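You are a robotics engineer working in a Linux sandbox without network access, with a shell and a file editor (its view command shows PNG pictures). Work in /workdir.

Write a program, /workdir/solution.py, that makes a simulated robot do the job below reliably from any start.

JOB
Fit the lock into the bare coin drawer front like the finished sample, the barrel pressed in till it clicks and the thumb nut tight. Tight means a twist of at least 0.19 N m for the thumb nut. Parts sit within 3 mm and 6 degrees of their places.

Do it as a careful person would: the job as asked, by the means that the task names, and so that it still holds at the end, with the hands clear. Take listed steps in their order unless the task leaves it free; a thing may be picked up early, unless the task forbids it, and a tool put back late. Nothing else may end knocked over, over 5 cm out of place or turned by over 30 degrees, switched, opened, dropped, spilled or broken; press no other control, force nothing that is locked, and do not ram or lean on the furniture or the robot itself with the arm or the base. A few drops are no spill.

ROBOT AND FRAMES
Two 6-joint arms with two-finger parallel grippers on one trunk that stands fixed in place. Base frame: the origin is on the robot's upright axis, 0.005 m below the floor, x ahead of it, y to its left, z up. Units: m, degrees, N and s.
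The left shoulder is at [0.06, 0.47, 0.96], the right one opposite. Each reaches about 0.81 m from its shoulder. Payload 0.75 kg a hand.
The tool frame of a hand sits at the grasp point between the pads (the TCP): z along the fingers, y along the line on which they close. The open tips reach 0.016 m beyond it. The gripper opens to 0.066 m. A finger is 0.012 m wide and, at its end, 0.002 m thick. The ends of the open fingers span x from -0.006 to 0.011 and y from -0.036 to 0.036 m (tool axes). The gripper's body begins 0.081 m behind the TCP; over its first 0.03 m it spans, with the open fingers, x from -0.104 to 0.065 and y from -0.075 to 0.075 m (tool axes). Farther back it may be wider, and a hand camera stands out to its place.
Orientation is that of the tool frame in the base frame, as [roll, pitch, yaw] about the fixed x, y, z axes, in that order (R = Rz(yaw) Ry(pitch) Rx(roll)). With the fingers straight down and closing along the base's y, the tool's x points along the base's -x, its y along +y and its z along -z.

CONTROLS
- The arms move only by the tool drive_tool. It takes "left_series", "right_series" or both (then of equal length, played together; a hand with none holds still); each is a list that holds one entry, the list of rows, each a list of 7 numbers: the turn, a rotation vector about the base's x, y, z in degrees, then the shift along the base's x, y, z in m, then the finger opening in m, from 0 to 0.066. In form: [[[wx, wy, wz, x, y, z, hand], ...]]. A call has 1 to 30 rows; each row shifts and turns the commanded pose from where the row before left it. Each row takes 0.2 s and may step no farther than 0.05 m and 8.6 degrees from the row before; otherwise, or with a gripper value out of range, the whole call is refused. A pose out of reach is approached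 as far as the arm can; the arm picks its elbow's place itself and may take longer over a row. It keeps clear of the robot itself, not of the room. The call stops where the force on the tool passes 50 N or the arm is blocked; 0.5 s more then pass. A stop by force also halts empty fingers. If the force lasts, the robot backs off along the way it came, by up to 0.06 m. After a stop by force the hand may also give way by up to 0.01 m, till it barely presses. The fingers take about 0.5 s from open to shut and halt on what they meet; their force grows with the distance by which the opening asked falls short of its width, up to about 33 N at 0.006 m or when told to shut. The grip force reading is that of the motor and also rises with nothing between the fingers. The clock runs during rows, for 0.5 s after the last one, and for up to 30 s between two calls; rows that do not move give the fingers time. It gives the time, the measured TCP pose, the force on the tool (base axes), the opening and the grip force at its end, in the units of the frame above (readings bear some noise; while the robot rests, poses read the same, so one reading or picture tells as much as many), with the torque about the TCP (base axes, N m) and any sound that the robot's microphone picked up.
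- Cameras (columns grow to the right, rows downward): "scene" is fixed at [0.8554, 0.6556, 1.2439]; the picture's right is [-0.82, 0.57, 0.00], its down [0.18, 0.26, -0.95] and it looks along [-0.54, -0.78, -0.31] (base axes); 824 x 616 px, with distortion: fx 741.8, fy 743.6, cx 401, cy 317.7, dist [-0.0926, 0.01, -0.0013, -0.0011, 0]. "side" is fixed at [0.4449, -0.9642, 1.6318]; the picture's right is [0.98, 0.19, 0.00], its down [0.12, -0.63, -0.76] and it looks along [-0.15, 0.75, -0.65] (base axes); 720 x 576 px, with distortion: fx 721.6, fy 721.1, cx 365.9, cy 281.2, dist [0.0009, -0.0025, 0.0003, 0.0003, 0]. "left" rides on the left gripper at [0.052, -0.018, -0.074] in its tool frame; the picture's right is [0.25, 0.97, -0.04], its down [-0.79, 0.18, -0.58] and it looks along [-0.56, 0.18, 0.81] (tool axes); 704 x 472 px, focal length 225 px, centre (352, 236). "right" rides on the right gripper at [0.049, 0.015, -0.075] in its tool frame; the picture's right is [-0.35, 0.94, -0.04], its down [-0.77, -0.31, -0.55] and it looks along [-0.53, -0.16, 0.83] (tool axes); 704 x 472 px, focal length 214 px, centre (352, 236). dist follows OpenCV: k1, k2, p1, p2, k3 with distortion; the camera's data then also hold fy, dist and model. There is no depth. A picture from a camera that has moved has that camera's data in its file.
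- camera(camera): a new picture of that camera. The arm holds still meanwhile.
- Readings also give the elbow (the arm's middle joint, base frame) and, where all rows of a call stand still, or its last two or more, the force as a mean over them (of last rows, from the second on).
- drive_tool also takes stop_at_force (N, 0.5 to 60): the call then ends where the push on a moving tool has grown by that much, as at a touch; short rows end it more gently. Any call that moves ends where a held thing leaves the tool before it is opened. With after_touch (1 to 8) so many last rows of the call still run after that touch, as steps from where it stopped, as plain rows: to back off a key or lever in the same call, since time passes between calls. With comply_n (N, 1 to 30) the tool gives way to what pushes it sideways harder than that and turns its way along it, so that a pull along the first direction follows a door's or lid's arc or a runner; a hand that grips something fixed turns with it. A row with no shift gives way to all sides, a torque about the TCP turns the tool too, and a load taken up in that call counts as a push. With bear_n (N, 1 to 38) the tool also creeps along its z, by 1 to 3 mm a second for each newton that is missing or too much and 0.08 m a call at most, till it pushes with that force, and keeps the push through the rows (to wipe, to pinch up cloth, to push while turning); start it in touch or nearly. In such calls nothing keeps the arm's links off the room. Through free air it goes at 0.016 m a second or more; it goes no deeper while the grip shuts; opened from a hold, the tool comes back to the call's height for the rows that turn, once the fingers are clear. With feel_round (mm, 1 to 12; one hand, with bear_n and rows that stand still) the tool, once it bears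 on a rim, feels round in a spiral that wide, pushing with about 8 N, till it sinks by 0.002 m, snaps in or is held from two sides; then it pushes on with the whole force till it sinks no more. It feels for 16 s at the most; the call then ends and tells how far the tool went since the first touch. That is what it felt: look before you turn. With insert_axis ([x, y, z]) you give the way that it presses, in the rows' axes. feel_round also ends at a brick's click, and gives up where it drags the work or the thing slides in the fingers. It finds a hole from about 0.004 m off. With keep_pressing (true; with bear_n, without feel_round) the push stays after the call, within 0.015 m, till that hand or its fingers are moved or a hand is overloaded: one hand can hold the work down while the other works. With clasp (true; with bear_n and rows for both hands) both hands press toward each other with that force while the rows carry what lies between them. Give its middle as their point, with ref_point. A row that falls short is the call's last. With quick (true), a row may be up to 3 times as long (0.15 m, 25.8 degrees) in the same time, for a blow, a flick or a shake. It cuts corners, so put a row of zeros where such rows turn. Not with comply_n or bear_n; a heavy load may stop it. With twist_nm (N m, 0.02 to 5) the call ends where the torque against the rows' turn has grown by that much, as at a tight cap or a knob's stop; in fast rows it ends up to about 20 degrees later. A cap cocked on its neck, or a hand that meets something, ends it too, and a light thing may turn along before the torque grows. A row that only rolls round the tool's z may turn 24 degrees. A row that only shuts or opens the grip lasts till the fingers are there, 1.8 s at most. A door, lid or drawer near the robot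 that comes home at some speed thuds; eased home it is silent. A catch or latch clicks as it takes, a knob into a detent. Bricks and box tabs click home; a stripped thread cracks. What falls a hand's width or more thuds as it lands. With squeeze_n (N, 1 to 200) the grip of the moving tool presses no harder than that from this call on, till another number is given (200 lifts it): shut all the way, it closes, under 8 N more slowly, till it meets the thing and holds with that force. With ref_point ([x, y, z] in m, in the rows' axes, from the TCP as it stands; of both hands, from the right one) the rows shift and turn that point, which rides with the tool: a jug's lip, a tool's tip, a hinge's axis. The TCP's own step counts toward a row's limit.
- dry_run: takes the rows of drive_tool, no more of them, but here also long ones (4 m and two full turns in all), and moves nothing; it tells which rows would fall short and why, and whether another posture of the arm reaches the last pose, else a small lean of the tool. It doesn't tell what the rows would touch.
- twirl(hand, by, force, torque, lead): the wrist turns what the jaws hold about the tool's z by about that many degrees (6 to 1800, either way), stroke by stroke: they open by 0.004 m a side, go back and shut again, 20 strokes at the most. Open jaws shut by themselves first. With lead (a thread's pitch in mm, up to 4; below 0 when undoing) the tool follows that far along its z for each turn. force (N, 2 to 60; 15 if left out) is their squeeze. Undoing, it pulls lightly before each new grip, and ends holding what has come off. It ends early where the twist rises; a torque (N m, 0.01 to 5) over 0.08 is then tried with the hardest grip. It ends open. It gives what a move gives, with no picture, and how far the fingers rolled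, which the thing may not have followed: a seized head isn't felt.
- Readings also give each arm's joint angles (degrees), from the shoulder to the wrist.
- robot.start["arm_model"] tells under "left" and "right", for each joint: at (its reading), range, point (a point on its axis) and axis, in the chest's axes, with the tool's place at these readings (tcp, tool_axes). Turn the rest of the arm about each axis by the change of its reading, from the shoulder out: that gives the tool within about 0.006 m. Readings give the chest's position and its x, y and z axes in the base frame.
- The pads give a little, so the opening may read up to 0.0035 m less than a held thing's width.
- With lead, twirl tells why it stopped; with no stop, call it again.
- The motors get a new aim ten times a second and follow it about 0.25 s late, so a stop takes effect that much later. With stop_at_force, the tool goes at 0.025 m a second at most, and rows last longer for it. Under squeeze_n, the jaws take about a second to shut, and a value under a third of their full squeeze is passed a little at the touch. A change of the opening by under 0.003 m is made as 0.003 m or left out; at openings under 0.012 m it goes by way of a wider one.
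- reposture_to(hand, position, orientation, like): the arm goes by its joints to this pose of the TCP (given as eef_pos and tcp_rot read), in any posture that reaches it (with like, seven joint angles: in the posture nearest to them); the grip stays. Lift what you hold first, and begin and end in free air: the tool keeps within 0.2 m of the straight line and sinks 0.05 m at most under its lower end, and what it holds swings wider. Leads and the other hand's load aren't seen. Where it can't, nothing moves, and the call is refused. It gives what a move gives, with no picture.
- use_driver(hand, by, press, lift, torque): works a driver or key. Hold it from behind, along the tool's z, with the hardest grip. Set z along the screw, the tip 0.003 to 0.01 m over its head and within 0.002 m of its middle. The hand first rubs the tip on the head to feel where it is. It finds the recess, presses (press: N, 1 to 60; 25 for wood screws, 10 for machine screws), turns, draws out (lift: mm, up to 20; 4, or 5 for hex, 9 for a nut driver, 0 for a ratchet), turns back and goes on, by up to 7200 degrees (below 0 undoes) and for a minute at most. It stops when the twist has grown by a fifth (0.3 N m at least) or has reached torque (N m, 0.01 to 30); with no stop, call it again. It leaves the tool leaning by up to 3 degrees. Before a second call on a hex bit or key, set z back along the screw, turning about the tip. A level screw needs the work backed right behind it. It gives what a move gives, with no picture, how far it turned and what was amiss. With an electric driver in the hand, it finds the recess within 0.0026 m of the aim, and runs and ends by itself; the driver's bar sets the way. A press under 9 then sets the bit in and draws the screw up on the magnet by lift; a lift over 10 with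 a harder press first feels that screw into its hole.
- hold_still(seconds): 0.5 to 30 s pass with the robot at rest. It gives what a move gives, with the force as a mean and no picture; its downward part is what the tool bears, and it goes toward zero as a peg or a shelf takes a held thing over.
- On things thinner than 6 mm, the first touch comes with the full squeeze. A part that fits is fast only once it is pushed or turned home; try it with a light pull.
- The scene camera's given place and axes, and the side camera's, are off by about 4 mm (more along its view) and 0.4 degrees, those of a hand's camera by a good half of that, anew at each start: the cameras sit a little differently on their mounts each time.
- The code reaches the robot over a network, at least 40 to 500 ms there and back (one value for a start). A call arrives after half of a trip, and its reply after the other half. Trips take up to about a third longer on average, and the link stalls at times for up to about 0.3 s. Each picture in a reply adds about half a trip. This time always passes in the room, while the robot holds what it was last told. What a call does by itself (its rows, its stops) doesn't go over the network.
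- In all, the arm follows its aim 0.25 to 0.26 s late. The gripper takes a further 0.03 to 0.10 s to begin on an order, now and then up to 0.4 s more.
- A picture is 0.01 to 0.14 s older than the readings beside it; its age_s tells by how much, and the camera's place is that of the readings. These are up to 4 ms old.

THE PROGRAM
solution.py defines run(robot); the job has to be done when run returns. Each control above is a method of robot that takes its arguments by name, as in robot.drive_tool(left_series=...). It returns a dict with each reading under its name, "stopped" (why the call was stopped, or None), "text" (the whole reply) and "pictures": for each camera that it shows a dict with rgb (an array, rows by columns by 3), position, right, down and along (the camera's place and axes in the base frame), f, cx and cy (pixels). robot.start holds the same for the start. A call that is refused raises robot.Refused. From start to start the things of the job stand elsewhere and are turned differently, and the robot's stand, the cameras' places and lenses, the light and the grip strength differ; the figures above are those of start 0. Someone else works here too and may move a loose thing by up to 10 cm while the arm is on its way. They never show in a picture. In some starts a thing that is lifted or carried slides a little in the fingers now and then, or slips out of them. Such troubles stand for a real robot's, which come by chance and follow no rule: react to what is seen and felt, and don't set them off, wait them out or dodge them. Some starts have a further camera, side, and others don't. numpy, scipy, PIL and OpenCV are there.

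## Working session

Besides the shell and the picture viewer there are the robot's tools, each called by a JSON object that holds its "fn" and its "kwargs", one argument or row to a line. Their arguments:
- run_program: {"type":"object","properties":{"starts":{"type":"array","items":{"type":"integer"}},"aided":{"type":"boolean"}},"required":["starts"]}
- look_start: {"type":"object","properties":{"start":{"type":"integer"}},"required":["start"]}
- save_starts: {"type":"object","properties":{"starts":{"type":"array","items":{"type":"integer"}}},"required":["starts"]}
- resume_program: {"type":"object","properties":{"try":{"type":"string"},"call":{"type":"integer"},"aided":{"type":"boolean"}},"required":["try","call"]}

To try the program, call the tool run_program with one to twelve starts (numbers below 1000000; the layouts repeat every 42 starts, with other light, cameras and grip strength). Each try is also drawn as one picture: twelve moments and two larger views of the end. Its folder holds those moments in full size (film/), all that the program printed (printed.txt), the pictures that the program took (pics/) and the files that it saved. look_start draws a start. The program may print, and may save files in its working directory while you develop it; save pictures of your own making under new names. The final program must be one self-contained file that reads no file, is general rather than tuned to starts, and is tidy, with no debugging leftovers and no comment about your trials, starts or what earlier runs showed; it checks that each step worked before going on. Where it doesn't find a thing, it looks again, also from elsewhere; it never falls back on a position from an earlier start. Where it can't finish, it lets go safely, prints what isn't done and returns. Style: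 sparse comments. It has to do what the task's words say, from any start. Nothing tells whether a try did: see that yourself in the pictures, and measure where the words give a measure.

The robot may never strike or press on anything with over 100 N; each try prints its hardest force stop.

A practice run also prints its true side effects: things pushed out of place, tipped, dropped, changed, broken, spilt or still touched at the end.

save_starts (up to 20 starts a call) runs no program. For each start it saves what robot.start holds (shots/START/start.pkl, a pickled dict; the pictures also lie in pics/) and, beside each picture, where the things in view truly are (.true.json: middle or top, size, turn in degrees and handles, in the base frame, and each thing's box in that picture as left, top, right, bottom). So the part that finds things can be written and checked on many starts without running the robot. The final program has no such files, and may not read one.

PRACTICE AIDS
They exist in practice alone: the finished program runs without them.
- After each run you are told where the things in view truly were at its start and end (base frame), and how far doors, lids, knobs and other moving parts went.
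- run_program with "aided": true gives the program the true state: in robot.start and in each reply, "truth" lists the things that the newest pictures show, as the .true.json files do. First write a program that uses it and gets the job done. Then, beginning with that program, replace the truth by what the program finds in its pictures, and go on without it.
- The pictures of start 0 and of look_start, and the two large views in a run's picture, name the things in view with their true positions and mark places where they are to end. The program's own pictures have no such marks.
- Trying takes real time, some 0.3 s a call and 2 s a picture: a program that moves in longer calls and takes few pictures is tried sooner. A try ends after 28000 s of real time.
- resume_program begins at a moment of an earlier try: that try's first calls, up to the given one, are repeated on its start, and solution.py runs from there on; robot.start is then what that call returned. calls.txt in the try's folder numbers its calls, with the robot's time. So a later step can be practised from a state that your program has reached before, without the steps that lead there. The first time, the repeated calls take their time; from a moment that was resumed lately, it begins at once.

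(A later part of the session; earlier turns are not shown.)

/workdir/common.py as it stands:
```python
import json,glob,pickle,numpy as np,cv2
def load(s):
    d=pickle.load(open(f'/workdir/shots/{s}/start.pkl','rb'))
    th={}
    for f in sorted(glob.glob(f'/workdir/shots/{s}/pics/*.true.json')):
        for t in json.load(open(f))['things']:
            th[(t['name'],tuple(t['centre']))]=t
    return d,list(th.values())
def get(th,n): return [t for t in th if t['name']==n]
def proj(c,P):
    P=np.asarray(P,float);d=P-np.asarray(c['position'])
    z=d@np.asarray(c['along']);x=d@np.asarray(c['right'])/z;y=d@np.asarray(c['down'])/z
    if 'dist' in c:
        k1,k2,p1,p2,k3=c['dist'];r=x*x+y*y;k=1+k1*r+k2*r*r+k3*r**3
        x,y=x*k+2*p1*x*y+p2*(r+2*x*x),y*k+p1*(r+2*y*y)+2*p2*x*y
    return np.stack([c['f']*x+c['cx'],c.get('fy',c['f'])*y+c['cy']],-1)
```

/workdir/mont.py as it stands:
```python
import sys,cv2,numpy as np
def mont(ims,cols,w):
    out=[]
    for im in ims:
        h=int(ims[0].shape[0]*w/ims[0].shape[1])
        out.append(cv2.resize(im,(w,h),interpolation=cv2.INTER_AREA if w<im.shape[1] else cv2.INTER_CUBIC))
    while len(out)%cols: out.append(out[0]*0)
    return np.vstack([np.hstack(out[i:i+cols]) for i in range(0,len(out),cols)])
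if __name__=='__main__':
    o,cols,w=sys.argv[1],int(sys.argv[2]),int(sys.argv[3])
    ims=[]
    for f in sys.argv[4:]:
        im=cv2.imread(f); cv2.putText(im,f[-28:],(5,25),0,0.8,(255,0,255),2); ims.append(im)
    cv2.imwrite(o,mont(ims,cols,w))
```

```bash
cd /workdir && cat src/dev.py mk.sh sm.sh lg.sh; cat t20.py; cat x6.py; ls; ls runs 2>/dev/null | tail -30
```

```text
# ================================================================ DEV ONLY
import pickle, os, time, sys, traceback
np.set_printoptions(precision=1, suppress=True, linewidth=220, floatmode="fixed")
cv2.setNumThreads(1)
DEV = dict(n=0, job=None, log=None, truth={}, calls=0, max=1300, wall=3000, t0=time.time())
def log(*a):
    if DEV["log"] is None: DEV["log"] = open("log.txt", "w", buffering=1)
    print("#%d" % DEV["n"], *a, file=DEV["log"])
class Spy:
    def __init__(s, robot): s.r = robot; s.start = robot.start; s.Refused = robot.Refused
    def __getstate__(s): return {}
    def __getattr__(s, name):
        if name.startswith("__") or name == "r": raise AttributeError(name)
        def call(**kw):
            DEV["calls"] += 1
            if DEV["calls"] > DEV["max"] or time.time() - DEV["t0"] > DEV["wall"]: raise SystemExit("watchdog")
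            if name == "camera" or DEV.get("dirty"): save("after")
            DEV["dirty"] = name == "camera"
            r = getattr(s.r, name)(**kw); DEV["n"] += 1; DEV["last"] = r
            if r.get("truth"): DEV["truth"] = r["truth"]
            if name == "camera":
                c = dict(r["pictures"][kw["camera"]]); c["rgb"] = cv2.imencode(".png", c["rgb"], [cv2.IMWRITE_PNG_COMPRESSION, 0])[1]; pickle.dump((kw["camera"], c), open("ck/%03d.pic" % DEV["n"], "wb"))
            elif name != "dry_run":
                h = kw.get("hand") or ("left" if "left_series" in kw else "right")
                extra = [l for l in r["text"].split("\n") if not l.startswith(("left_", "right_", "clock", "chest", "left joints", "right joints", "stops so far"))]
                with open("dump.pkl", "ab") as f: pickle.dump((DEV["n"], h, [a for a in DEV["job"].arms if a.name == h][0].aim, kw, {k: v for k, v in r.items() if k.startswith(h) or k in ("stopped", "clock")}, extra), f)
                fs = [f.name for f in traceback.extract_stack()[-5:-1] if f.name not in ("drive", "g")][-2:]
                log("   ", "/".join(fs), "t%.0f" % r["clock"], np.array(r[h + "_eef_pos"]) * 1000, "lag", [a for a in DEV["job"].arms if a.name == h][0].aim[:3, 3] - np.array(r[h + "_eef_pos"]) * 1000, "F", np.array(r[h + "_contact_force"]), "M", r[h + "_moment"][2], "w%.1f" % (r[h + "_width"] * 1000), "g%.0f" % r[h + "_gripper_force"], *(["!!", r["stopped"], extra] if extra or r["stopped"] else []))
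            return r
        return call
def save(tag):
    if DEV["job"] is not None:
        os.makedirs("ck", exist_ok=True)
        import gzip, io
        class P(pickle.Pickler):
            def persistent_id(s, o):
                if isinstance(o, type) and o.__name__ in GLOBALS and GLOBALS[o.__name__] is o and o.__name__ not in ("Rotation",): return o.__name__
                if isinstance(o, View): return "None"
        with gzip.open("ck/%03d.pkl" % DEV["n"], "wb", 1) as f: P(f).dump(DEV["job"])
def restore(path):
    import gzip
    class U(pickle.Unpickler):
        def persistent_load(s, n): return GLOBALS.get(n)
    return U(gzip.open(path)).load()
def resumed(robot, run, n):
    job = restore("/workdir/runs/%s/ck/%03d.pkl" % (run, n)); spy = Spy(robot); job.robot = spy
    for a in job.arms: a.robot = spy
    DEV.update(job=job, n=n); return job
_observe, _match = Scene.observe, Scene.match
def _mat(self, *a):
    f = _match(self, *a); DEV.setdefault("scores", []).append(f.score); return f
def _obs(self, view, frame, *more, **kw):
    DEV["scores"] = []; a = inv(view.camera.world()) @ frame.world(); s = _observe(self, view, frame, *more, **kw)
    d = inv(a) @ inv(view.camera.world()) @ frame.world()
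    log("      see", view.camera.name, frame.name, "/".join("%.2f" % x for x in DEV["scores"]), *(["d", rotvec(d[:3, :3]) / DEG, d[:3, 3], "k%.3f" % self.scale] if s else ["--"]))
    return s
Scene.observe, Scene.match = _obs, _mat
def rel(job, p):
    T = inv(job.front.world()) @ p.world(); return np.r_[T[:3, 3]/job.scene.scale, rotvec((flat(yaw=-heading(T))@T)[:3, :3])[:2]/DEG, heading(T)/DEG]
def _wrap(name):
    f = getattr(Job, name, None)
    def g(self, *a, **k):
        t = time.process_time(); ps = [x for x in a if isinstance(x, Part)]; names = [x.name for x in a if isinstance(x, Frame)]
        if name != "look": log(">>", name, *names)
        r = f(self, *a, **k); p = ps[0] if ps else None
        if name == "look":
            for p in ps:
                if p is not self.front and p.parent and self.front.parent and norm(rel(self, p)[:2]) < 70: log("rel", p.name, rel(self, p))
            if DEV["truth"] and self.barrel in self.fitted and self.front in ps: log("TRUE", *["%s %s %.0f" % (t["name"][-6:], np.array(t["centre"]) * 1000, t["yaw"]) for t in DEV["truth"] if t["name"] in ("thumb nut", "bare coin drawer front")], *["%s %.0f/%.0f" % (t["name"][5:], t["yaw"], t["tilt"]) for t in DEV["truth"] if t["name"] in ("lock cam", "lock barrel")])
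        else: log("<<", name, *names, r if isinstance(r, (bool, str, np.bool_)) else "", *([p.world()[:3, 3], "%.0f" % (heading(p.world())/DEG)] if p and p.parent else []), *(["rel", rel(self, p)] if p and p.parent is self.front else []), *(["TIPPED%d" % [q is p.posture for q in p.postures].index(True)] if p and p.tipped else []), *(["turns %.2f" % self.turns, self.tight] if name == "stroke" else [rel(self, self.nut), "turns %.2f" % self.turns] if name == "upright" else [self.front.world()[:2, 3], "%.0f" % self.stretch(self.front.world()[:3, 3])] if name == "draw_near" else []), "cpu %.1f" % (time.process_time()-t))
        return r
    if f: setattr(Job, name, g)
for _n in "survey find search pick set_down insert look plan stroke draw_near check_fitted upright withdraw".split(): _wrap(_n)
_Job = Job.__init__
def _init(self, robot):
    _Job(self, robot if isinstance(robot, Spy) else Spy(robot)); DEV["job"] = self
Job.__init__ = _init
GLOBALS = globals()
#!/bin/bash
cd /workdir; (echo 'import os; os.environ["OPENBLAS_NUM_THREADS"]="1"'; cat src/[a-z]_*.py src/dev.py "$@") > solution.py; cp solution.py lib.py; python -m py_compile solution.py
#!/bin/bash
# sm.sh RUN/START [from to] : summary lines
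awk -v a=${2:-0} -v b=${3:-99999} '{n=substr($1,2)+0; if(n>=a&&n<=b)print}' runs/*${1/\//_start}/log.txt | grep -E "<<|!!" | grep -vE "<< (plan|fit|search|withdraw)|<< stroke.*False|<< find .* True|4.0 degrees" | sed 's/  */ /g; s/\[ /[/g; s/ cpu.*//; s/ t[0-9]* \[.*!!/ !!/; s/ hand out of reach, approached as far as the arm can//; s/<< //' | cut -c1-${W:-130} | head -${N:-45}
#!/bin/bash
# lg.sh RUN/START from to [grep -v pattern]
awk -v a=$2 -v b=$3 '{n=substr($1,2)+0; if(n>=a&&n<=b)print}' runs/*${1/\//_start}/log.txt | grep -vE "(left|right) fingers [0-9]|${4:-zzzz}" | sed 's/  */ /g; s/<module>\///; s/\[ /[/g; s/, / /g' | cut -c1-${W:-190}
"""list bar hypotheses: edge score and pin evidence"""
from t17 import *
def hyps(r,n,i,rad=130):
    run=glob.glob('runs/*'+r.replace('/','_start'))[0][5:];j,v,c=state(run,n);upgrade(j);p=j.parts[i];cen=p.world()[:3,3];o=[]
    for k,po in enumerate(p.postures):
        p.assume(po)
        for T in j.candidates(v,p,cen,rad):
            j.scene.put(p,j.table,T,sigmas(.05,4,4,.5));j.scene.tie(v,p);f=j.scene.match(v,p)
            if f.twist is not None: W=p.world()@twist(f.twist);o.append((f.score,j.scene.pin_shows(v,p,f),k,*W[:2,3],heading(W)/DEG))
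    o.sort(key=lambda x:-x[0]-.3*x[1]);print(r,n,' | '.join('%.2f %.1f P%d %.0f,%.0f %.0f'%x for x in o[:4]))
for a in sys.argv[1:]:
    r,i,ns=a.split(':')
    for n in ns.split(','): hyps(r,int(n),int(i))
def run(robot):
    j=resumed(robot,'020_start14',441);a=j.arms[1]
    a.bear(28);o=[]
    for i in range(36):
        a.drive([a.aim@flat(yaw=3*DEG)]);o.append('%.2f'%a.torque)
        if i%9==8:
            j.look(a,j.front);log('TQ',*o,'load %.0f'%a.load,a.sounds);o=[]
        if any('crack' in s for s in a.sounds): log('TQ',*o,a.sounds);break
    a.relax();a.grip(40);a.rise(40)
__pycache__
ba.py
common.py
crop.py
dims.json
dp.py
ed.py
fake.py
geo.py
ih.py
kin.py
ks.py
lg.sh
lib.py
log.txt
mk.sh
mont.py
nutoff.py
old
ov.py
pics
runs
shots
sm.sh
solution.py
src
start0
t12.py
t13.py
t14.py
t15.py
t16.py
t17.py
t18.py
t19.py
t20.py
td.sh
tmp
x0.py
x1.py
x2.py
x3.py
x4.py
x5.py
x6.py
zoom.py
006_start5
007_start11
008_start11
008_start19
008_start5
009_start19
009_start5
010_start14
011_start14
011_start56
012_start56
013_start56
014_start56
015_start11
016_start14
016_start5
017_start14
017_start15
018_start15
019_start14
019_start15
019_start5
020_start14
020_start5
020_start7
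021_start14
022_start0
022_start14
022_start15
022_start5
```

```bash
cd /workdir; cat t17.py ov.py fake.py; ls runs/022_start14 runs/022_start14/film
```

```text
"""t17.py RUN/START call part : all-posture find on a stored picture of an older run"""
import sys,glob
from lib import *
from ov import state,draw
from mont import mont
def upgrade(j):
    new=dict(barrel=make_barrel,bar=make_bar,nut=make_nut)
    for p in (j.front,j.sample,*j.parts):
        if not hasattr(p,'postures'):
            p.postures=new[p.name]().postures if p.name in new else (Posture(p.shape,p.size,p.symmetry),);p.strayed=False;p.failures=0;p.assume(p.postures[0])
    return j
def refind(run,n,i):
    j,v,c=state(run,n);upgrade(j);p=j.parts[i];p.strayed=True;DEV['scores']=[];t=time.process_time();w=p.world()
    ok=j.find([v],p,p.world()[:3,3],130);T=inv(w)@p.world()
    print(n,p.name,ok,[q is p.posture for q in p.postures].index(True),'tilt%.0f'%(np.arccos(min(p.world()[2,2],1))/DEG),T[:3,3],'%.2f'%max(DEV['scores']+[0]),'%.1fs'%(time.process_time()-t));return j,v,c
if __name__=='__main__':
    run=glob.glob('runs/*'+sys.argv[1].replace('/','_start'))[0][5:]
    ims=[draw(*refind(run,*map(int,a.split(':')))) for a in sys.argv[2:]];cv2.imwrite('tmp/a.png',mont(ims,min(3,len(ims)),400))
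"""ov.py RUN call call ... : overlays of the filter's state after each picture"""
import sys,glob,json
from lib import *
from mont import mont
def pic(run,n):
    p=f'/workdir/runs/{run}/ck/{n:03d}.pic'
    if os.path.exists(p): name,c=pickle.load(open(p,'rb'));c['rgb']=cv2.imdecode(c['rgb'],1);return name,c
    i=[int(l.split()[0]) for l in open(f'runs/{run}/calls.txt') if 'camera' in l].index(n)
    f=sorted(glob.glob(f'/workdir/runs/{run}/pics/*.png'))[4+i];c=json.load(open(f[:-3]+'json'));c['rgb']=cv2.imread(f)[...,::-1];return f.split('_')[-1][:-4],c
def state(run,n,after=True):
    ns=sorted(int(f[-7:-4]) for f in glob.glob(f'/workdir/runs/{run}/ck/*.pkl'));m=([k for k in ns if k>=n]+[ns[-1]])[0] if after else n-1
    job=restore(f'/workdir/runs/{run}/ck/{m:03d}.pkl');name,c=pic(run,n);return job,View(c,[f for f in job.scene.frames if f.name==name][-1]),c
def draw(job,v,c,box=(200,70,300,200),s=2):
    o=cv2.warpAffine(c['rgb'][...,::-1],np.array([[s,0,-s*box[0]],[0,s,-s*box[1]]],float),(int(box[2]*s),int(box[3]*s)),flags=cv2.INTER_CUBIC)
    for f in job.scene.frames:
        if f.shape and f.parent:
            T=job.scene.predict(v,f)[0];e=v.outline(f.shape,T,job.scene.occluders(v,f))[0]
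            for p in (v.project(apply(T,e[:,:3]))-box[:2])*s: cv2.circle(o,tuple((p*16).astype(int)),16,(255,0,255) if f.name=='front' else (255,200,0),-1,cv2.LINE_AA,4)
    return o
if __name__=='__main__':
    a=sys.argv[1:];kw={};cols=3
    if a[0]=='-f': a=a[1:];kw=dict(box=(0,0,704,472),s=1);cols=2
    if a[0]=='-z': a=a[1:];kw=dict(box=(270,130,165,130),s=4);cols=2
    run=glob.glob('runs/*'+a[0].replace('/','_start'))[0][5:];ims=[]
    for n in map(int,a[1:]):
        o=draw(*state(run,n),**kw);cv2.putText(o,str(n),(5,22),0,.7,(0,0,255),2);ims.append(o)
    cv2.imwrite('tmp/a.png',mont(ims,min(cols,len(ims)),ims[0].shape[1]))
"""offline smoke test: ideal arms, no vision. fake.py starts..."""
import os;os.environ['OPENBLAS_NUM_THREADS']='1'
import glob,sys,time,traceback
exec(compile(''.join(open(f).read() for f in sorted(glob.glob('/workdir/src/[a-z]_*.py'))),'src','exec'))
from common import load,get
from ks import scale
class Fake:
    class Refused(Exception): pass
    def __init__(s,n):
        s.start,s.th=load(n);s.n=0;s.turn=0;s.ev=[];s.held={}
    def bind(s,job):
        s.job=job;s.cmd={a.name:a.reading.copy() for a in job.arms};s.q={a.name:a.joints for a in job.arms}
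    def camera(s,camera): return {'pictures':{camera:None}}
    def drive_tool(s,**kw):
        s.n+=1;assert s.n<3000;j=s.job;h='left' if 'left_series' in kw else 'right';a=j.arms[h=='right'];k=j.scene.scale;text=''
        rows=kw[h+'_series'][0];assert 0<len(rows)<=30
        for r in rows:
            assert norm(r[:3])<=8.6 and norm(r[3:6])<=.05 and 0<=r[6]<=.066
            T=s.cmd[h]=pose(rot(np.radians(r[:3]))@s.cmd[h][:3,:3],s.cmd[h][:3,3]+np.array(r[3:6])*1000);q=s.q[h]=a.inverse(T,s.q[h])
            if abs(q[5])>175*DEG or q[4]>126*DEG or norm(a.forward(q)[0]-T)>2: s.ev.append('LIMIT%d@'%(5 if abs(q[5])>175*DEG else 4 if q[4]>126*DEG else 2)+traceback.extract_stack()[-4].name)
            if s.held.get(h) is j.nut and j.nut in j.fitted: s.turn-=r[2]
        w=r[6]*1000;p=min([p for p in j.parts if p.parent],key=lambda p:norm(apply(p.world(),p.size[2]*UP/2)-apply(T,TIP)),default=j.front)
        if j.nut in j.fitted: p=j.nut
        s.held[h]=p if w<5 and (norm(p.world()[:3,3]-apply(T,TIP))<25 or s.held.get(h)) else None
        for p in j.parts:
            if p.parent is a.tool and w<5: s.held[h]=p
        p=s.held[h];pen=j.table.local[2,3]-apply(T,TIP)[2]
        if p:
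            w=p.size[1]*k-1.3;o=(T@p.local)[:3,3]
            if p.parent is a.tool: pen=(j.seats(p)[0][2,3] if (abs(apply(inv(j.front.world()),o)[:2])<(50,40)).all() else j.table.local[2,3])-o[2]
            else: pen=a.reading[2,3]-T[2,3]
        pen=max(pen,0);T=a.reading if p and pen>0 and a.load>0 and not(p is j.nut and p in j.fitted and abs(r[2])>1) else flat(z=pen)@T;q=a.inverse(T,q)
        if pen>30: text='heard: snap'
        return {h+'_eef_pos':T[:3,3]/1000,h+'_tcp_rot':Rotation.from_matrix(T[:3,:3]).as_euler('xyz',degrees=True),h+'_width':w/1000,h+'_contact_force':[0,0,.65*pen],h+'_moment':[0,0,np.clip((s.turn-2200)*.008,0,.6)*(p is j.nut)],h+'_joint angles':np.insert(q,2,0)/DEG,'stopped':None,'text':text}
View.__init__=lambda s,p,c:setattr(s,'camera',c)
Scene.observe=lambda *a,**k:True
Scene.match=lambda *a,**k:Fit(0.5)
def find(s,views,p,*a,**k):
    if p.parent: return True
    t=get(s.robot.th,dict(front='bare coin drawer front',barrel='lock barrel',bar='locking bar',cam='lock cam',nut='thumb nut',sample='lock sample')[p.name])[p is s.bars[1]]
    s.scene.put(p,s.table,flat(*np.array(t['centre'][:2])*1000,t['foot_top_z'][0]*1000-s.table.local[2,3],(t['yaw']+90*(p is s.cam))*DEG),SLID);return True
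def find_tray(s,views):
    t=get(s.robot.th,'green parts tray')[0];s.tray_outline=apply(flat(*np.array(t['centre'][:2])*1000,0,t['yaw']*DEG),np.c_[rect(*np.array(t['size'][:2])*1000),np.zeros(4)])[:,:2];return True
Job.find,Job.find_tray=find,find_tray
def wrap(n):
    f=getattr(Job,n)
    def g(s,*a,**k):
        r=f(s,*a,**k)
        if not a: s.robot.ev.append('~' if n=='stroke' else 'D%s%.0f'%(s.front.local[:2,3].round(),s.stretch(s.front.local[:3,3])));return r
        arm=a[0];t='%.0f'%(np.arccos(-arm.reading[2,2]*.999999)/DEG)
        s.robot.ev.append(arm.name[0].upper()+n[0]+(t if t!='0' else '') if n!='stroke' else '~');return r
    setattr(Job,n,g)
for n in('pick','set_down','insert','stroke','draw_near'): wrap(n)
for n in map(int,sys.argv[1:]):
    r=Fake(n)
    if not r.th: continue
    init=Job.__init__
    def i2(s,robot): init(s,robot);s.scene.scale=np.mean(scale(n));s.table.local[2,3]=get(r.th,'green parts tray')[0]['foot_top_z'][0]*1000;r.bind(s)
    Job.__init__=i2;t=time.process_time();run(r);Job.__init__=init
    import itertools
    print(n,r.n,'%.0fs'%(time.process_time()-t),*[k+('x%d'%c if c>1 else '') for k,c in ((k,len(list(g))) for k,g in itertools.groupby(r.ev))])
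runs/022_start14:
calls.txt
ck
dump.pkl
film
film.png
log.txt
pics
printed.txt
solution.py

runs/022_start14/film:
00_0s.png
01_38s.png
02_73s.png
03_107s.png
04_157s.png
05_216s.png
06_267s.png
07_369s.png
08_508s.png
09_629s.png
10_736s.png
11_850s.png
```

View /workdir/start0/pics/000_side.png

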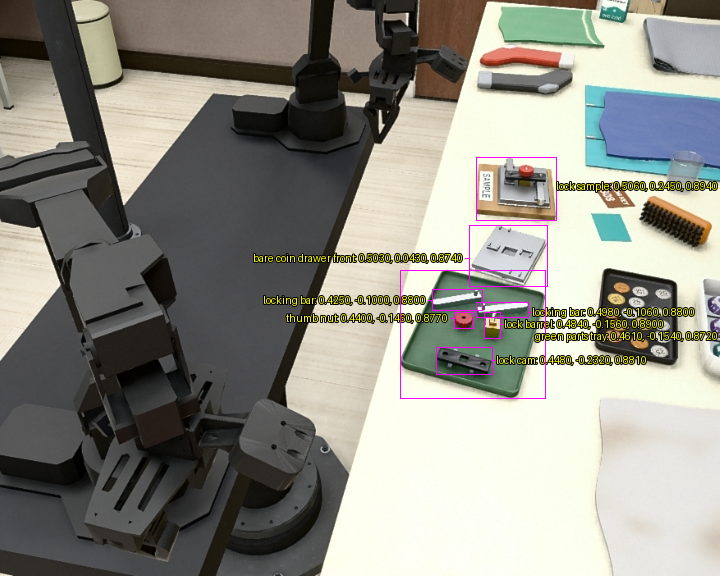

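```bash
cd /workdir && for s in 14 15; do echo "== $s"; N=70 ./sm.sh 022/$s; done; cat runs/022_start14/printed.txt | tail -5
```

```text
== 14
#10 find nut False
#12 find nut False
#14 survey
#28 pick right barrel True [414.1 -301.2 925.5] -21
#51 press_home/press !! None ['heard: snap']
#56 insert right barrel True [420.8 -95.8 861.0] -94 rel [0.5 0.0 4.5 -0.0 -0.0 179.6]
#74 pick right bar True [355.4 -231.6 932.3] 99
#98 insert right bar True [399.6 -65.0 866.9] 86 rel [32.1 26.7 11.9 0.0 0.1 -0.3]
#116 pick right bar True [404.0 -220.5 928.9] 89
#282 insert right bar False [449.7 -123.8 879.0] -93
#292 set_down right bar [415.6 -208.8 859.9] 179
#296 check_fitted
#313 pick right bar True [413.1 -211.6 930.3] 179
#379 insert right bar True [452.1 -121.1 866.6] -94 rel [-31.1 -27.8 11.9 0.0 -0.1 179.7]
#394 pick right cam True [380.6 -360.8 934.6] 30
#418 insert right cam True [428.4 -92.7 877.4] -3 rel [-0.1 -0.4 23.7 -0.0 0.0 -90.4]
#433 pick right nut True [336.5 -313.1 934.8] 0
#462 insert right nut True [427.5 -92.1 888.5] 42 rel [0.0 -0.1 35.5 0.0 0.0 -45.2]
#716 stroke turns 5.86 True
#722 upright False [1.9 -0.2 30.2 0.0 0.4 0.0] turns 5.86
#750 stroke turns 5.91 True
#758 upright True [0.7 -0.0 29.4 -0.5 -0.1 -0.0] turns 5.91
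== 15
#8 survey
#34 draw_near [464.4 -32.3] 41
#36 pick right barrel False [558.7 -299.6 850.0] -9
#50 pick right barrel True [555.7 -301.6 904.2] -7
#76 press_home/press !! None ['heard: snap']
#81 insert right barrel True [463.6 -32.6 848.4] 62 rel [0.3 -0.0 4.5 0.1 0.1 0.3]
#99 pick right bar True [468.0 -176.6 913.3] -74
#100 travel/move !! stopped in row 8 (right hand): the held thing left the tool; the commanded pose is now the measured one ['stop
#103 insert right bar False [468.2 -122.7 849.6] -114 TIPPED2
#105 check_fitted
#107 pick right bar False [533.5 -189.2 849.1] 82
#116 pick right bar False [533.7 -190.7 849.2] 82
#118 pick right bar False [533.2 -190.3 849.4] -98 TIPPED2
#120 pick right bar False [531.3 -192.5 849.5] 82 TIPPED2
#122 pick right bar False [531.3 -192.3 849.0] 82
#141 pick right bar True [532.9 -191.2 935.2] 82
#174 insert right bar True [471.1 -68.8 855.6] -119 rel [-31.2 -26.9 12.0 -0.0 -0.1 179.6]
#176 pick right bar False [456.9 -117.9 846.9] -105 TIPPED2
#178 pick right bar False [465.8 -126.8 849.2] -114 TIPPED2
#194 pick right bar False [467.4 -124.5 849.4] -116 TIPPED2
#217 pick right bar True [464.9 -126.3 912.9] -116 TIPPED2
#229 set_down right bar [528.0 -203.5 849.0] -113 TIPPED2
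#231 pick right bar False [529.5 -202.5 848.5] 67
#233 pick right bar False [528.7 -203.0 848.5] -113 TIPPED2
#235 pick right bar False [528.7 -205.1 848.3] -112 TIPPED1
#237 pick right bar False [528.6 -204.5 848.5] 67 TIPPED1
#239 pick right bar False [527.9 -202.5 848.5] -113 TIPPED1
#241 pick right bar False [528.2 -206.4 848.5] -113 TIPPED2
#258 pick right bar False [529.0 -203.4 847.9] -113 TIPPED2
#273 pick right bar False [528.8 -203.1 847.4] -113 TIPPED2
#291 pick right bar False [529.5 -202.2 847.1] -113 TIPPED2
#308 pick right bar False [529.8 -202.1 846.9] -113 TIPPED2
The lock is fitted and its nut is tight.
```

```bash
cd /workdir && cat td.sh; ./lg.sh 022/14 116 180 "see right" | cut -c1-150 | head -90
```

```text
#!/bin/bash
# touchdowns
grep -E "rel |insert/relax|let_go/relax" runs/*${1/\//_start}/log.txt | grep -B1 "/relax" | grep " rel " | grep -v "<<" | sed 's/  */ /g; s/\[ /[/; s/ rel//' | tr '\n' ' '
#116 rise/move t140 [407.4 -222.4 953.0] lag [1.3 1.2 13.1] F [0.8 1.5 -5.5] M -0.01 w10.3 g33
#116 << pick right bar True [404.0 -220.5 928.9] 89 cpu 0.5
#116 >> insert right bar
#117 travel/move t146 [448.7 -127.5 957.3] lag [-0.5 1.4 4.8] F [-11.0 -10.0 -3.2] M -0.03 w10.2 g32
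#118 rel bar [-32.4 -26.3 79.3 -2.0 -2.0 179.7]
#118 TRUE front [426.0 -98.0 868.0] -94 mb nut [338.0 -312.0 871.0] -113 cam -60/0 barrel -94/0
#119 guide/nudge t149 [448.8 -126.2 909.9] lag [-0.2 -0.4 8.8] F [6.4 6.0 0.6] M 0.0 w10.2 g33
#120 guide/nudge t150 [448.8 -126.1 906.8] lag [0.4 -0.6 9.0] F [7.3 6.3 1.3] M 0.0 w10.2 g32
#121 guide/nudge t150 [449.2 -125.8 905.9] lag [0.6 -1.0 8.4] F [6.0 6.5 1.3] M 0.04 w10.2 g33
#122 guide/nudge t151 [448.8 -126.1 905.2] lag [1.3 -1.0 9.1] F [6.9 6.2 1.0] M 0.02 w10.2 g33
#123 guide/nudge t152 [448.7 -126.1 904.5] lag [2.1 -1.1 9.8] F [6.7 6.8 1.1] M 0.0 w10.2 g34
#124 guide/nudge t153 [448.2 -126.5 902.3] lag [3.3 -0.8 12.0] F [5.4 4.7 -0.7] M 0.04 w10.2 g33
#125 guide/nudge t154 [449.3 -127.9 902.3] lag [3.3 0.8 12.0] F [-3.9 -2.0 -3.1] M 0.0 w10.2 g33
#126 guide/nudge t154 [450.7 -126.7 905.0] lag [2.2 0.8 9.3] F [-6.2 -5.7 -2.8] M 0.03 w10.2 g33
#127 rel bar [-31.4 -30.0 28.9 -0.7 1.4 -179.5]
#127 TRUE front [426.0 -98.0 868.0] -94 mb nut [338.0 -312.0 871.0] -113 cam -60/0 barrel -94/0
#128 guide/nudge t156 [450.1 -125.7 909.2] lag [0.9 0.4 5.1] F [-7.7 -6.7 -1.7] M -0.02 w10.2 g33
#129 guide/nudge t156 [449.4 -126.6 909.7] lag [0.1 1.0 4.6] F [-9.4 -8.1 -2.2] M 0.0 w10.2 g33
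#130 guide/nudge t157 [448.5 -125.4 909.8] lag [0.1 0.2 1.5] F [-2.1 -1.7 1.3] M 0.0 w10.2 g33
#131 guide/nudge t158 [448.3 -125.4 905.8] lag [-0.1 -0.3 2.5] F [2.4 1.8 2.7] M 0.01 w10.2 g33
#132 guide/nudge t159 [448.6 -125.4 903.5] lag [-0.5 -0.8 1.8] F [1.9 1.6 3.2] M -0.01 w10.2 g33
#133 guide/nudge t160 [447.4 -126.3 900.1] lag [0.4 -0.3 2.4] F [2.3 2.8 2.5] M -0.03 w10.2 g33
#134 guide/nudge t160 [448.1 -126.8 899.6] lag [0.3 0.4 2.9] F [-4.0 -5.3 0.1] M -0.03 w10.2 g33
#135 guide/nudge t161 [447.4 -126.1 899.7] lag [1.2 0.3 2.8] F [-2.8 -3.5 -0.5] M 0.02 w10.2 g32
#136 rel bar [-32.1 -26.5 22.6 0.3 -0.2 180.0]
#136 TRUE front [426.0 -98.0 868.0] -94 mb nut [338.0 -312.0 871.0] -113 cam -60/0 barrel -94/0
#137 guide/nudge t162 [446.5 -125.1 899.4] lag [2.6 -0.2 3.1] F [-6.3 -4.2 0.0] M 0.03 w10.2 g33
#138 guide/nudge t163 [446.6 -125.8 898.2] lag [3.7 0.2 4.3] F [-10.0 -8.7 -1.4] M 0.04 w10.2 g33
#139 guide/nudge t164 [447.1 -125.4 898.2] lag [4.3 -0.0 4.3] F [-9.5 -8.2 -1.8] M 0.03 w10.2 g33
#140 guide/nudge t164 [448.0 -124.5 898.8] lag [3.9 -1.0 3.7] F [-9.6 -8.5 -2.2] M -0.02 w10.2 g33
#141 guide/nudge t165 [449.4 -125.7 898.9] lag [2.6 -0.6 3.6] F [1.4 0.7 1.3] M 0.0 w10.2 g33
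#142 guide/nudge t166 [449.5 -125.2 897.6] lag [1.7 -1.0 0.9] F [1.7 1.1 1.8] M 0.02 w10.2 g33
#143 guide/nudge t167 [450.0 -124.7 897.4] lag [0.3 -1.7 -1.9] F [6.2 6.0 10.6] M 0.04 w10.2 g33
#144 rel bar [-30.3 -29.1 20.3 0.3 0.4 -180.0]
#144 TRUE front [426.0 -98.0 868.0] -94 mb nut [338.0 -312.0 871.0] -113 cam -60/0 barrel -94/0
#145 insert/relax t168 [449.5 -125.1 897.7] lag [0.5 0.4 0.7] F [-7.6 -7.8 0.8] M 0.05 w10.2 g33
#146 rise/move t170 [448.4 -126.8 911.0] lag [1.0 1.6 8.7] F [-5.8 -6.4 -3.1] M -0.01 w10.2 g33
#147 guide/nudge t170 [448.0 -124.9 904.7] lag [0.6 -0.4 12.0] F [7.1 6.0 0.5] M 0.03 w10.2 g33
#148 guide/nudge t171 [447.3 -124.9 898.0] lag [1.4 -0.9 15.7] F [11.7 11.0 -0.6] M 0.02 w10.2 g33
#149 guide/nudge t172 [447.3 -124.9 898.0] lag [2.0 -1.3 15.7] F [5.2 5.7 -1.9] M 0.0 w10.2 g34
#150 guide/nudge t173 [447.5 -124.8 898.0] lag [2.4 -1.8 15.7] F [11.2 10.8 -0.3] M -0.03 w10.2 g33
#151 guide/nudge t174 [447.5 -124.8 897.9] lag [2.9 -2.4 15.8] F [7.2 8.3 -1.3] M 0.01 w10.2 g33
#152 guide/nudge t174 [447.6 -124.8 897.9] lag [3.3 -2.9 15.8] F [7.7 6.8 -2.1] M -0.03 w10.2 g33
#153 guide/nudge t175 [447.6 -124.9 897.9] lag [3.4 -3.1 15.8] F [7.6 7.9 -0.9] M -0.02 w10.2 g33
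#154 guide/nudge t176 [447.8 -125.1 897.9] lag [3.2 -2.9 15.8] F [7.9 7.7 -1.2] M -0.03 w10.2 g33
#155 rel bar [-31.0 -26.4 21.0 -0.5 -0.3 -179.8]
#155 TRUE front [426.0 -98.0 868.0] -94 mb nut [338.0 -312.0 871.0] -113 cam -60/0 barrel -94/0
#156 guide/nudge t177 [449.3 -126.5 897.8] lag [1.8 -1.6 15.9] F [10.3 10.2 -1.4] M -0.06 w10.2 g33
#157 guide/nudge t178 [449.3 -126.5 897.8] lag [1.1 -0.9 15.9] F [5.8 5.8 -2.4] M -0.04 w10.2 g33
#158 guide/nudge t179 [449.3 -126.6 897.9] lag [0.3 -0.2 15.9] F [3.2 3.2 -3.3] M 0.0 w10.2 g33
#159 guide/nudge t180 [449.3 -126.6 897.8] lag [-0.4 0.5 16.0] F [11.3 10.5 -1.4] M -0.03 w10.2 g33
#160 guide/nudge t180 [448.2 -125.8 897.8] lag [-0.0 0.5 16.0] F [7.8 6.2 -2.5] M -0.01 w10.2 g33
#161 guide/nudge t181 [448.7 -125.3 897.1] lag [-0.5 0.1 13.5] F [10.1 9.2 1.5] M 0.0 w10.2 g33
#162 guide/nudge t182 [448.8 -125.2 897.0] lag [-0.9 -0.1 10.6] F [8.9 7.8 3.0] M -0.03 w10.2 g33
#163 guide/nudge t183 [448.7 -125.2 897.2] lag [-1.1 -0.3 7.4] F [9.5 8.3 5.1] M -0.04 w10.2 g33
#164 guide/nudge t183 [448.6 -125.1 897.1] lag [-1.3 -0.7 4.5] F [8.1 6.8 5.7] M -0.04 w10.2 g33
#165 guide/nudge t184 [447.8 -125.8 897.2] lag [-0.7 -0.2 1.4] F [-5.9 -5.6 1.7] M 0.01 w10.2 g34
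#166 guide/nudge t185 [447.8 -125.7 897.2] lag [-0.4 -0.2 -1.6] F [-8.2 -8.2 5.2] M 0.02 w10.2 g33
#167 rel bar [-31.8 -26.8 20.2 0.2 0.1 -179.9]
#167 TRUE front [426.0 -98.0 868.0] -94 mb nut [338.0 -312.0 871.0] -113 cam -60/0 barrel -94/0
#168 insert/relax t186 [448.1 -125.4 897.1] lag [-0.3 -0.3 1.1] F [-9.7 -8.8 2.5] M 0.03 w10.2 g33
#169 rise/move t188 [447.5 -126.3 908.4] lag [0.5 0.8 11.2] F [-6.2 -4.6 -3.5] M 0.01 w10.2 g33
#170 guide/nudge t188 [448.6 -124.8 904.6] lag [-0.4 -0.7 12.0] F [7.8 7.1 -0.3] M -0.02 w10.2 g33
#171 guide/nudge t189 [447.9 -125.0 901.9] lag [0.1 -1.1 11.7] F [8.6 7.8 0.6] M 0.01 w10.2 g33
#172 guide/nudge t190 [447.4 -124.4 897.8] lag [0.9 -2.1 14.3] F [11.7 10.0 -0.1] M -0.01 w10.2 g33
#173 guide/nudge t191 [447.5 -124.5 897.8] lag [1.4 -2.9 14.3] F [12.5 10.8 -1.1] M -0.03 w10.2 g32
#174 guide/nudge t191 [447.5 -124.5 897.8] lag [2.0 -3.6 14.3] F [11.6 11.3 -0.1] M -0.06 w10.2 g32
#175 guide/nudge t192 [448.5 -126.2 897.2] lag [1.5 -2.5 14.9] F [10.9 9.8 -2.3] M -0.01 w10.2 g32
#176 guide/nudge t193 [448.5 -126.5 896.9] lag [1.4 -1.8 15.2] F [4.8 5.3 -3.7] M 0.03 w10.2 g33
#177 guide/nudge t194 [448.6 -126.2 896.8] lag [1.3 -1.4 15.3] F [9.4 9.4 -0.7] M 0.06 w10.2 g34
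#178 rel bar [-32.2 -27.5 19.7 0.2 0.0 -179.9]
#178 TRUE front [426.0 -98.0 868.0] -94 mb nut [338.0 -312.0 871.0] -113 cam -60/0 barrel -94/0
#179 guide/nudge t195 [448.5 -126.8 896.6] lag [1.3 -0.4 15.5] F [-1.0 -1.8 -5.1] M 0.09 w10.2 g33
#180 guide/nudge t196 [449.1 -126.3 898.9] lag [0.6 -0.0 13.2] F [-3.4 -2.7 -2.8] M 0.05 w10.2 g33
```

```bash
cd /workdir && python ov.py 022/14 118 144 167 2>&1 | tail -3; ./td.sh 022/14; ./lg.sh 022/14 100 380 | grep -E "see right bar|<<|>>" | head -60 | cut -c1-100
```

```text
#42 barrel [-0.1 -0.6 9.6 0.2 0.1 179.9] #101 see right bar 0.64/0.65 d [0.3 0.2 -0.1] [-1.4 -0.3 0.8] k0.926
#109 see right bar 0.52/0.52 d [0.1 0.1 0.1] [0.8 0.5 -1.1] k0.927
#116 << pick right bar True [404.0 -220.5 928.9] 89 cpu 0.5
#116 >> insert right bar
#118 see right bar 0.58/0.57 d [0.1 -0.2 -0.0] [0.1 -0.1 -0.1] k0.928
#127 see right bar 0.25/0.43 d [-0.1 1.5 0.8] [-1.0 0.4 3.2] k0.928
#136 see right bar 0.33/0.36 d [-0.0 -0.0 -0.0] [0.0 -0.0 0.0] k0.928
#144 see right bar 0.34/0.34 d [-0.0 -0.0 0.0] [0.0 -0.0 -0.0] k0.928
#155 see right bar 0.29/0.34 --
#167 see right bar 0.29/0.30 --
#178 see right bar 0.26/0.26 --
#189 see right bar 0.31/0.29 --
#193 see right bar 0.27/0.34 d [0.3 2.5 -0.2] [-2.4 -0.4 -2.8] k0.928
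#202 see right bar 0.24/0.31 --
#215 see right bar 0.22/0.35 d [-0.1 1.7 0.1] [2.0 -0.2 1.9] k0.928
#226 see right bar 0.44/0.43 d [0.0 0.0 0.0] [0.0 -0.0 0.0] k0.928
#236 see right bar 0.43/0.45 d [-0.0 0.0 0.0] [0.0 0.0 0.0] k0.928
#248 see right bar 0.41/0.40 d [0.0 -0.0 -0.0] [-0.0 0.0 0.0] k0.928
#257 see right bar 0.43/0.43 d [0.0 0.0 -0.0] [-0.0 -0.0 -0.0] k0.928
#268 see right bar 0.39/0.43 d [-0.0 0.0 0.0] [-0.0 0.0 -0.0] k0.928
#270 see right bar 0.40/0.41 d [0.0 -0.0 0.0] [0.0 0.0 0.0] k0.928
#280 see right bar 0.42/0.43 d [0.0 -0.0 0.0] [-0.0 0.0 0.0] k0.929
#282 << insert right bar False [449.7 -123.8 879.0] -93 cpu 4.1
#282 >> set_down right bar
#285 see right bar 0.43/0.43 d [-0.0 -0.0 -0.0] [0.0 0.0 0.0] k0.929
#292 >> search bar right
#292 >> find bar
#292 see right bar 0.61 d [0.5 -0.1 2.4] [-3.0 0.8 -0.7] k0.929
#292 << find bar True [415.6 -208.8 859.9] 179 cpu 2.9
#292 << search bar right [415.6 -208.8 859.9] 179 cpu 2.9
#292 << set_down right bar [415.6 -208.8 859.9] 179 cpu 3.1
#292 >> check_fitted
#296 see right bar 0.54/0.55 d [0.1 -0.0 0.0] [-0.0 -0.1 -0.1] k0.930
#296 << check_fitted cpu 0.6
#296 >> plan bar
#296 << plan bar [415.1 -209.2 860.6] 179 cpu 0.0
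#296 >> pick right bar
#299 >> search bar right
#299 >> find bar
#299 see right bar 0.63 d [0.4 -0.1 2.2] [0.4 0.9 -0.6] k0.930
#299 << find bar True [415.3 -208.9 860.6] 179 cpu 3.1
#299 << search bar right [415.3 -208.9 860.6] 179 cpu 3.1
#306 see right bar 0.37/0.37 d [0.1 -0.1 0.1] [0.5 0.1 -0.7] k0.930
#313 << pick right bar True [413.1 -211.6 930.3] 179 cpu 3.3
#313 >> insert right bar
#315 see right bar 0.56/0.57 d [0.0 -0.9 -0.3] [0.5 -0.1 0.6] k0.931
#321 see right bar 0.26/0.31 --
#330 see right bar 0.34/0.40 d [0.0 0.0 0.0] [0.0 0.0 0.0] k0.932
#341 see right bar 0.25/0.30 --
#350 see right bar 0.34/0.35 d [-0.0 -0.0 -0.0] [0.0 0.0 0.0] k0.932
#361 see right bar 0.26/0.32 --
#374 see right bar 0.29/0.35 --
#379 see right bar 0.63/0.59 d [-0.0 -0.1 -0.2] [0.3 -0.4 -0.3] k0.932
#379 << insert right bar True [452.1 -121.1 866.6] -94 rel [-31.1 -27.8 11.9 0.0 -0.1 179.7] cpu 2.0
#379 >> plan cam
#379 << plan cam [381.8 -359.5 868.6] 30 cpu 0.0
#379 >> pick right cam
```

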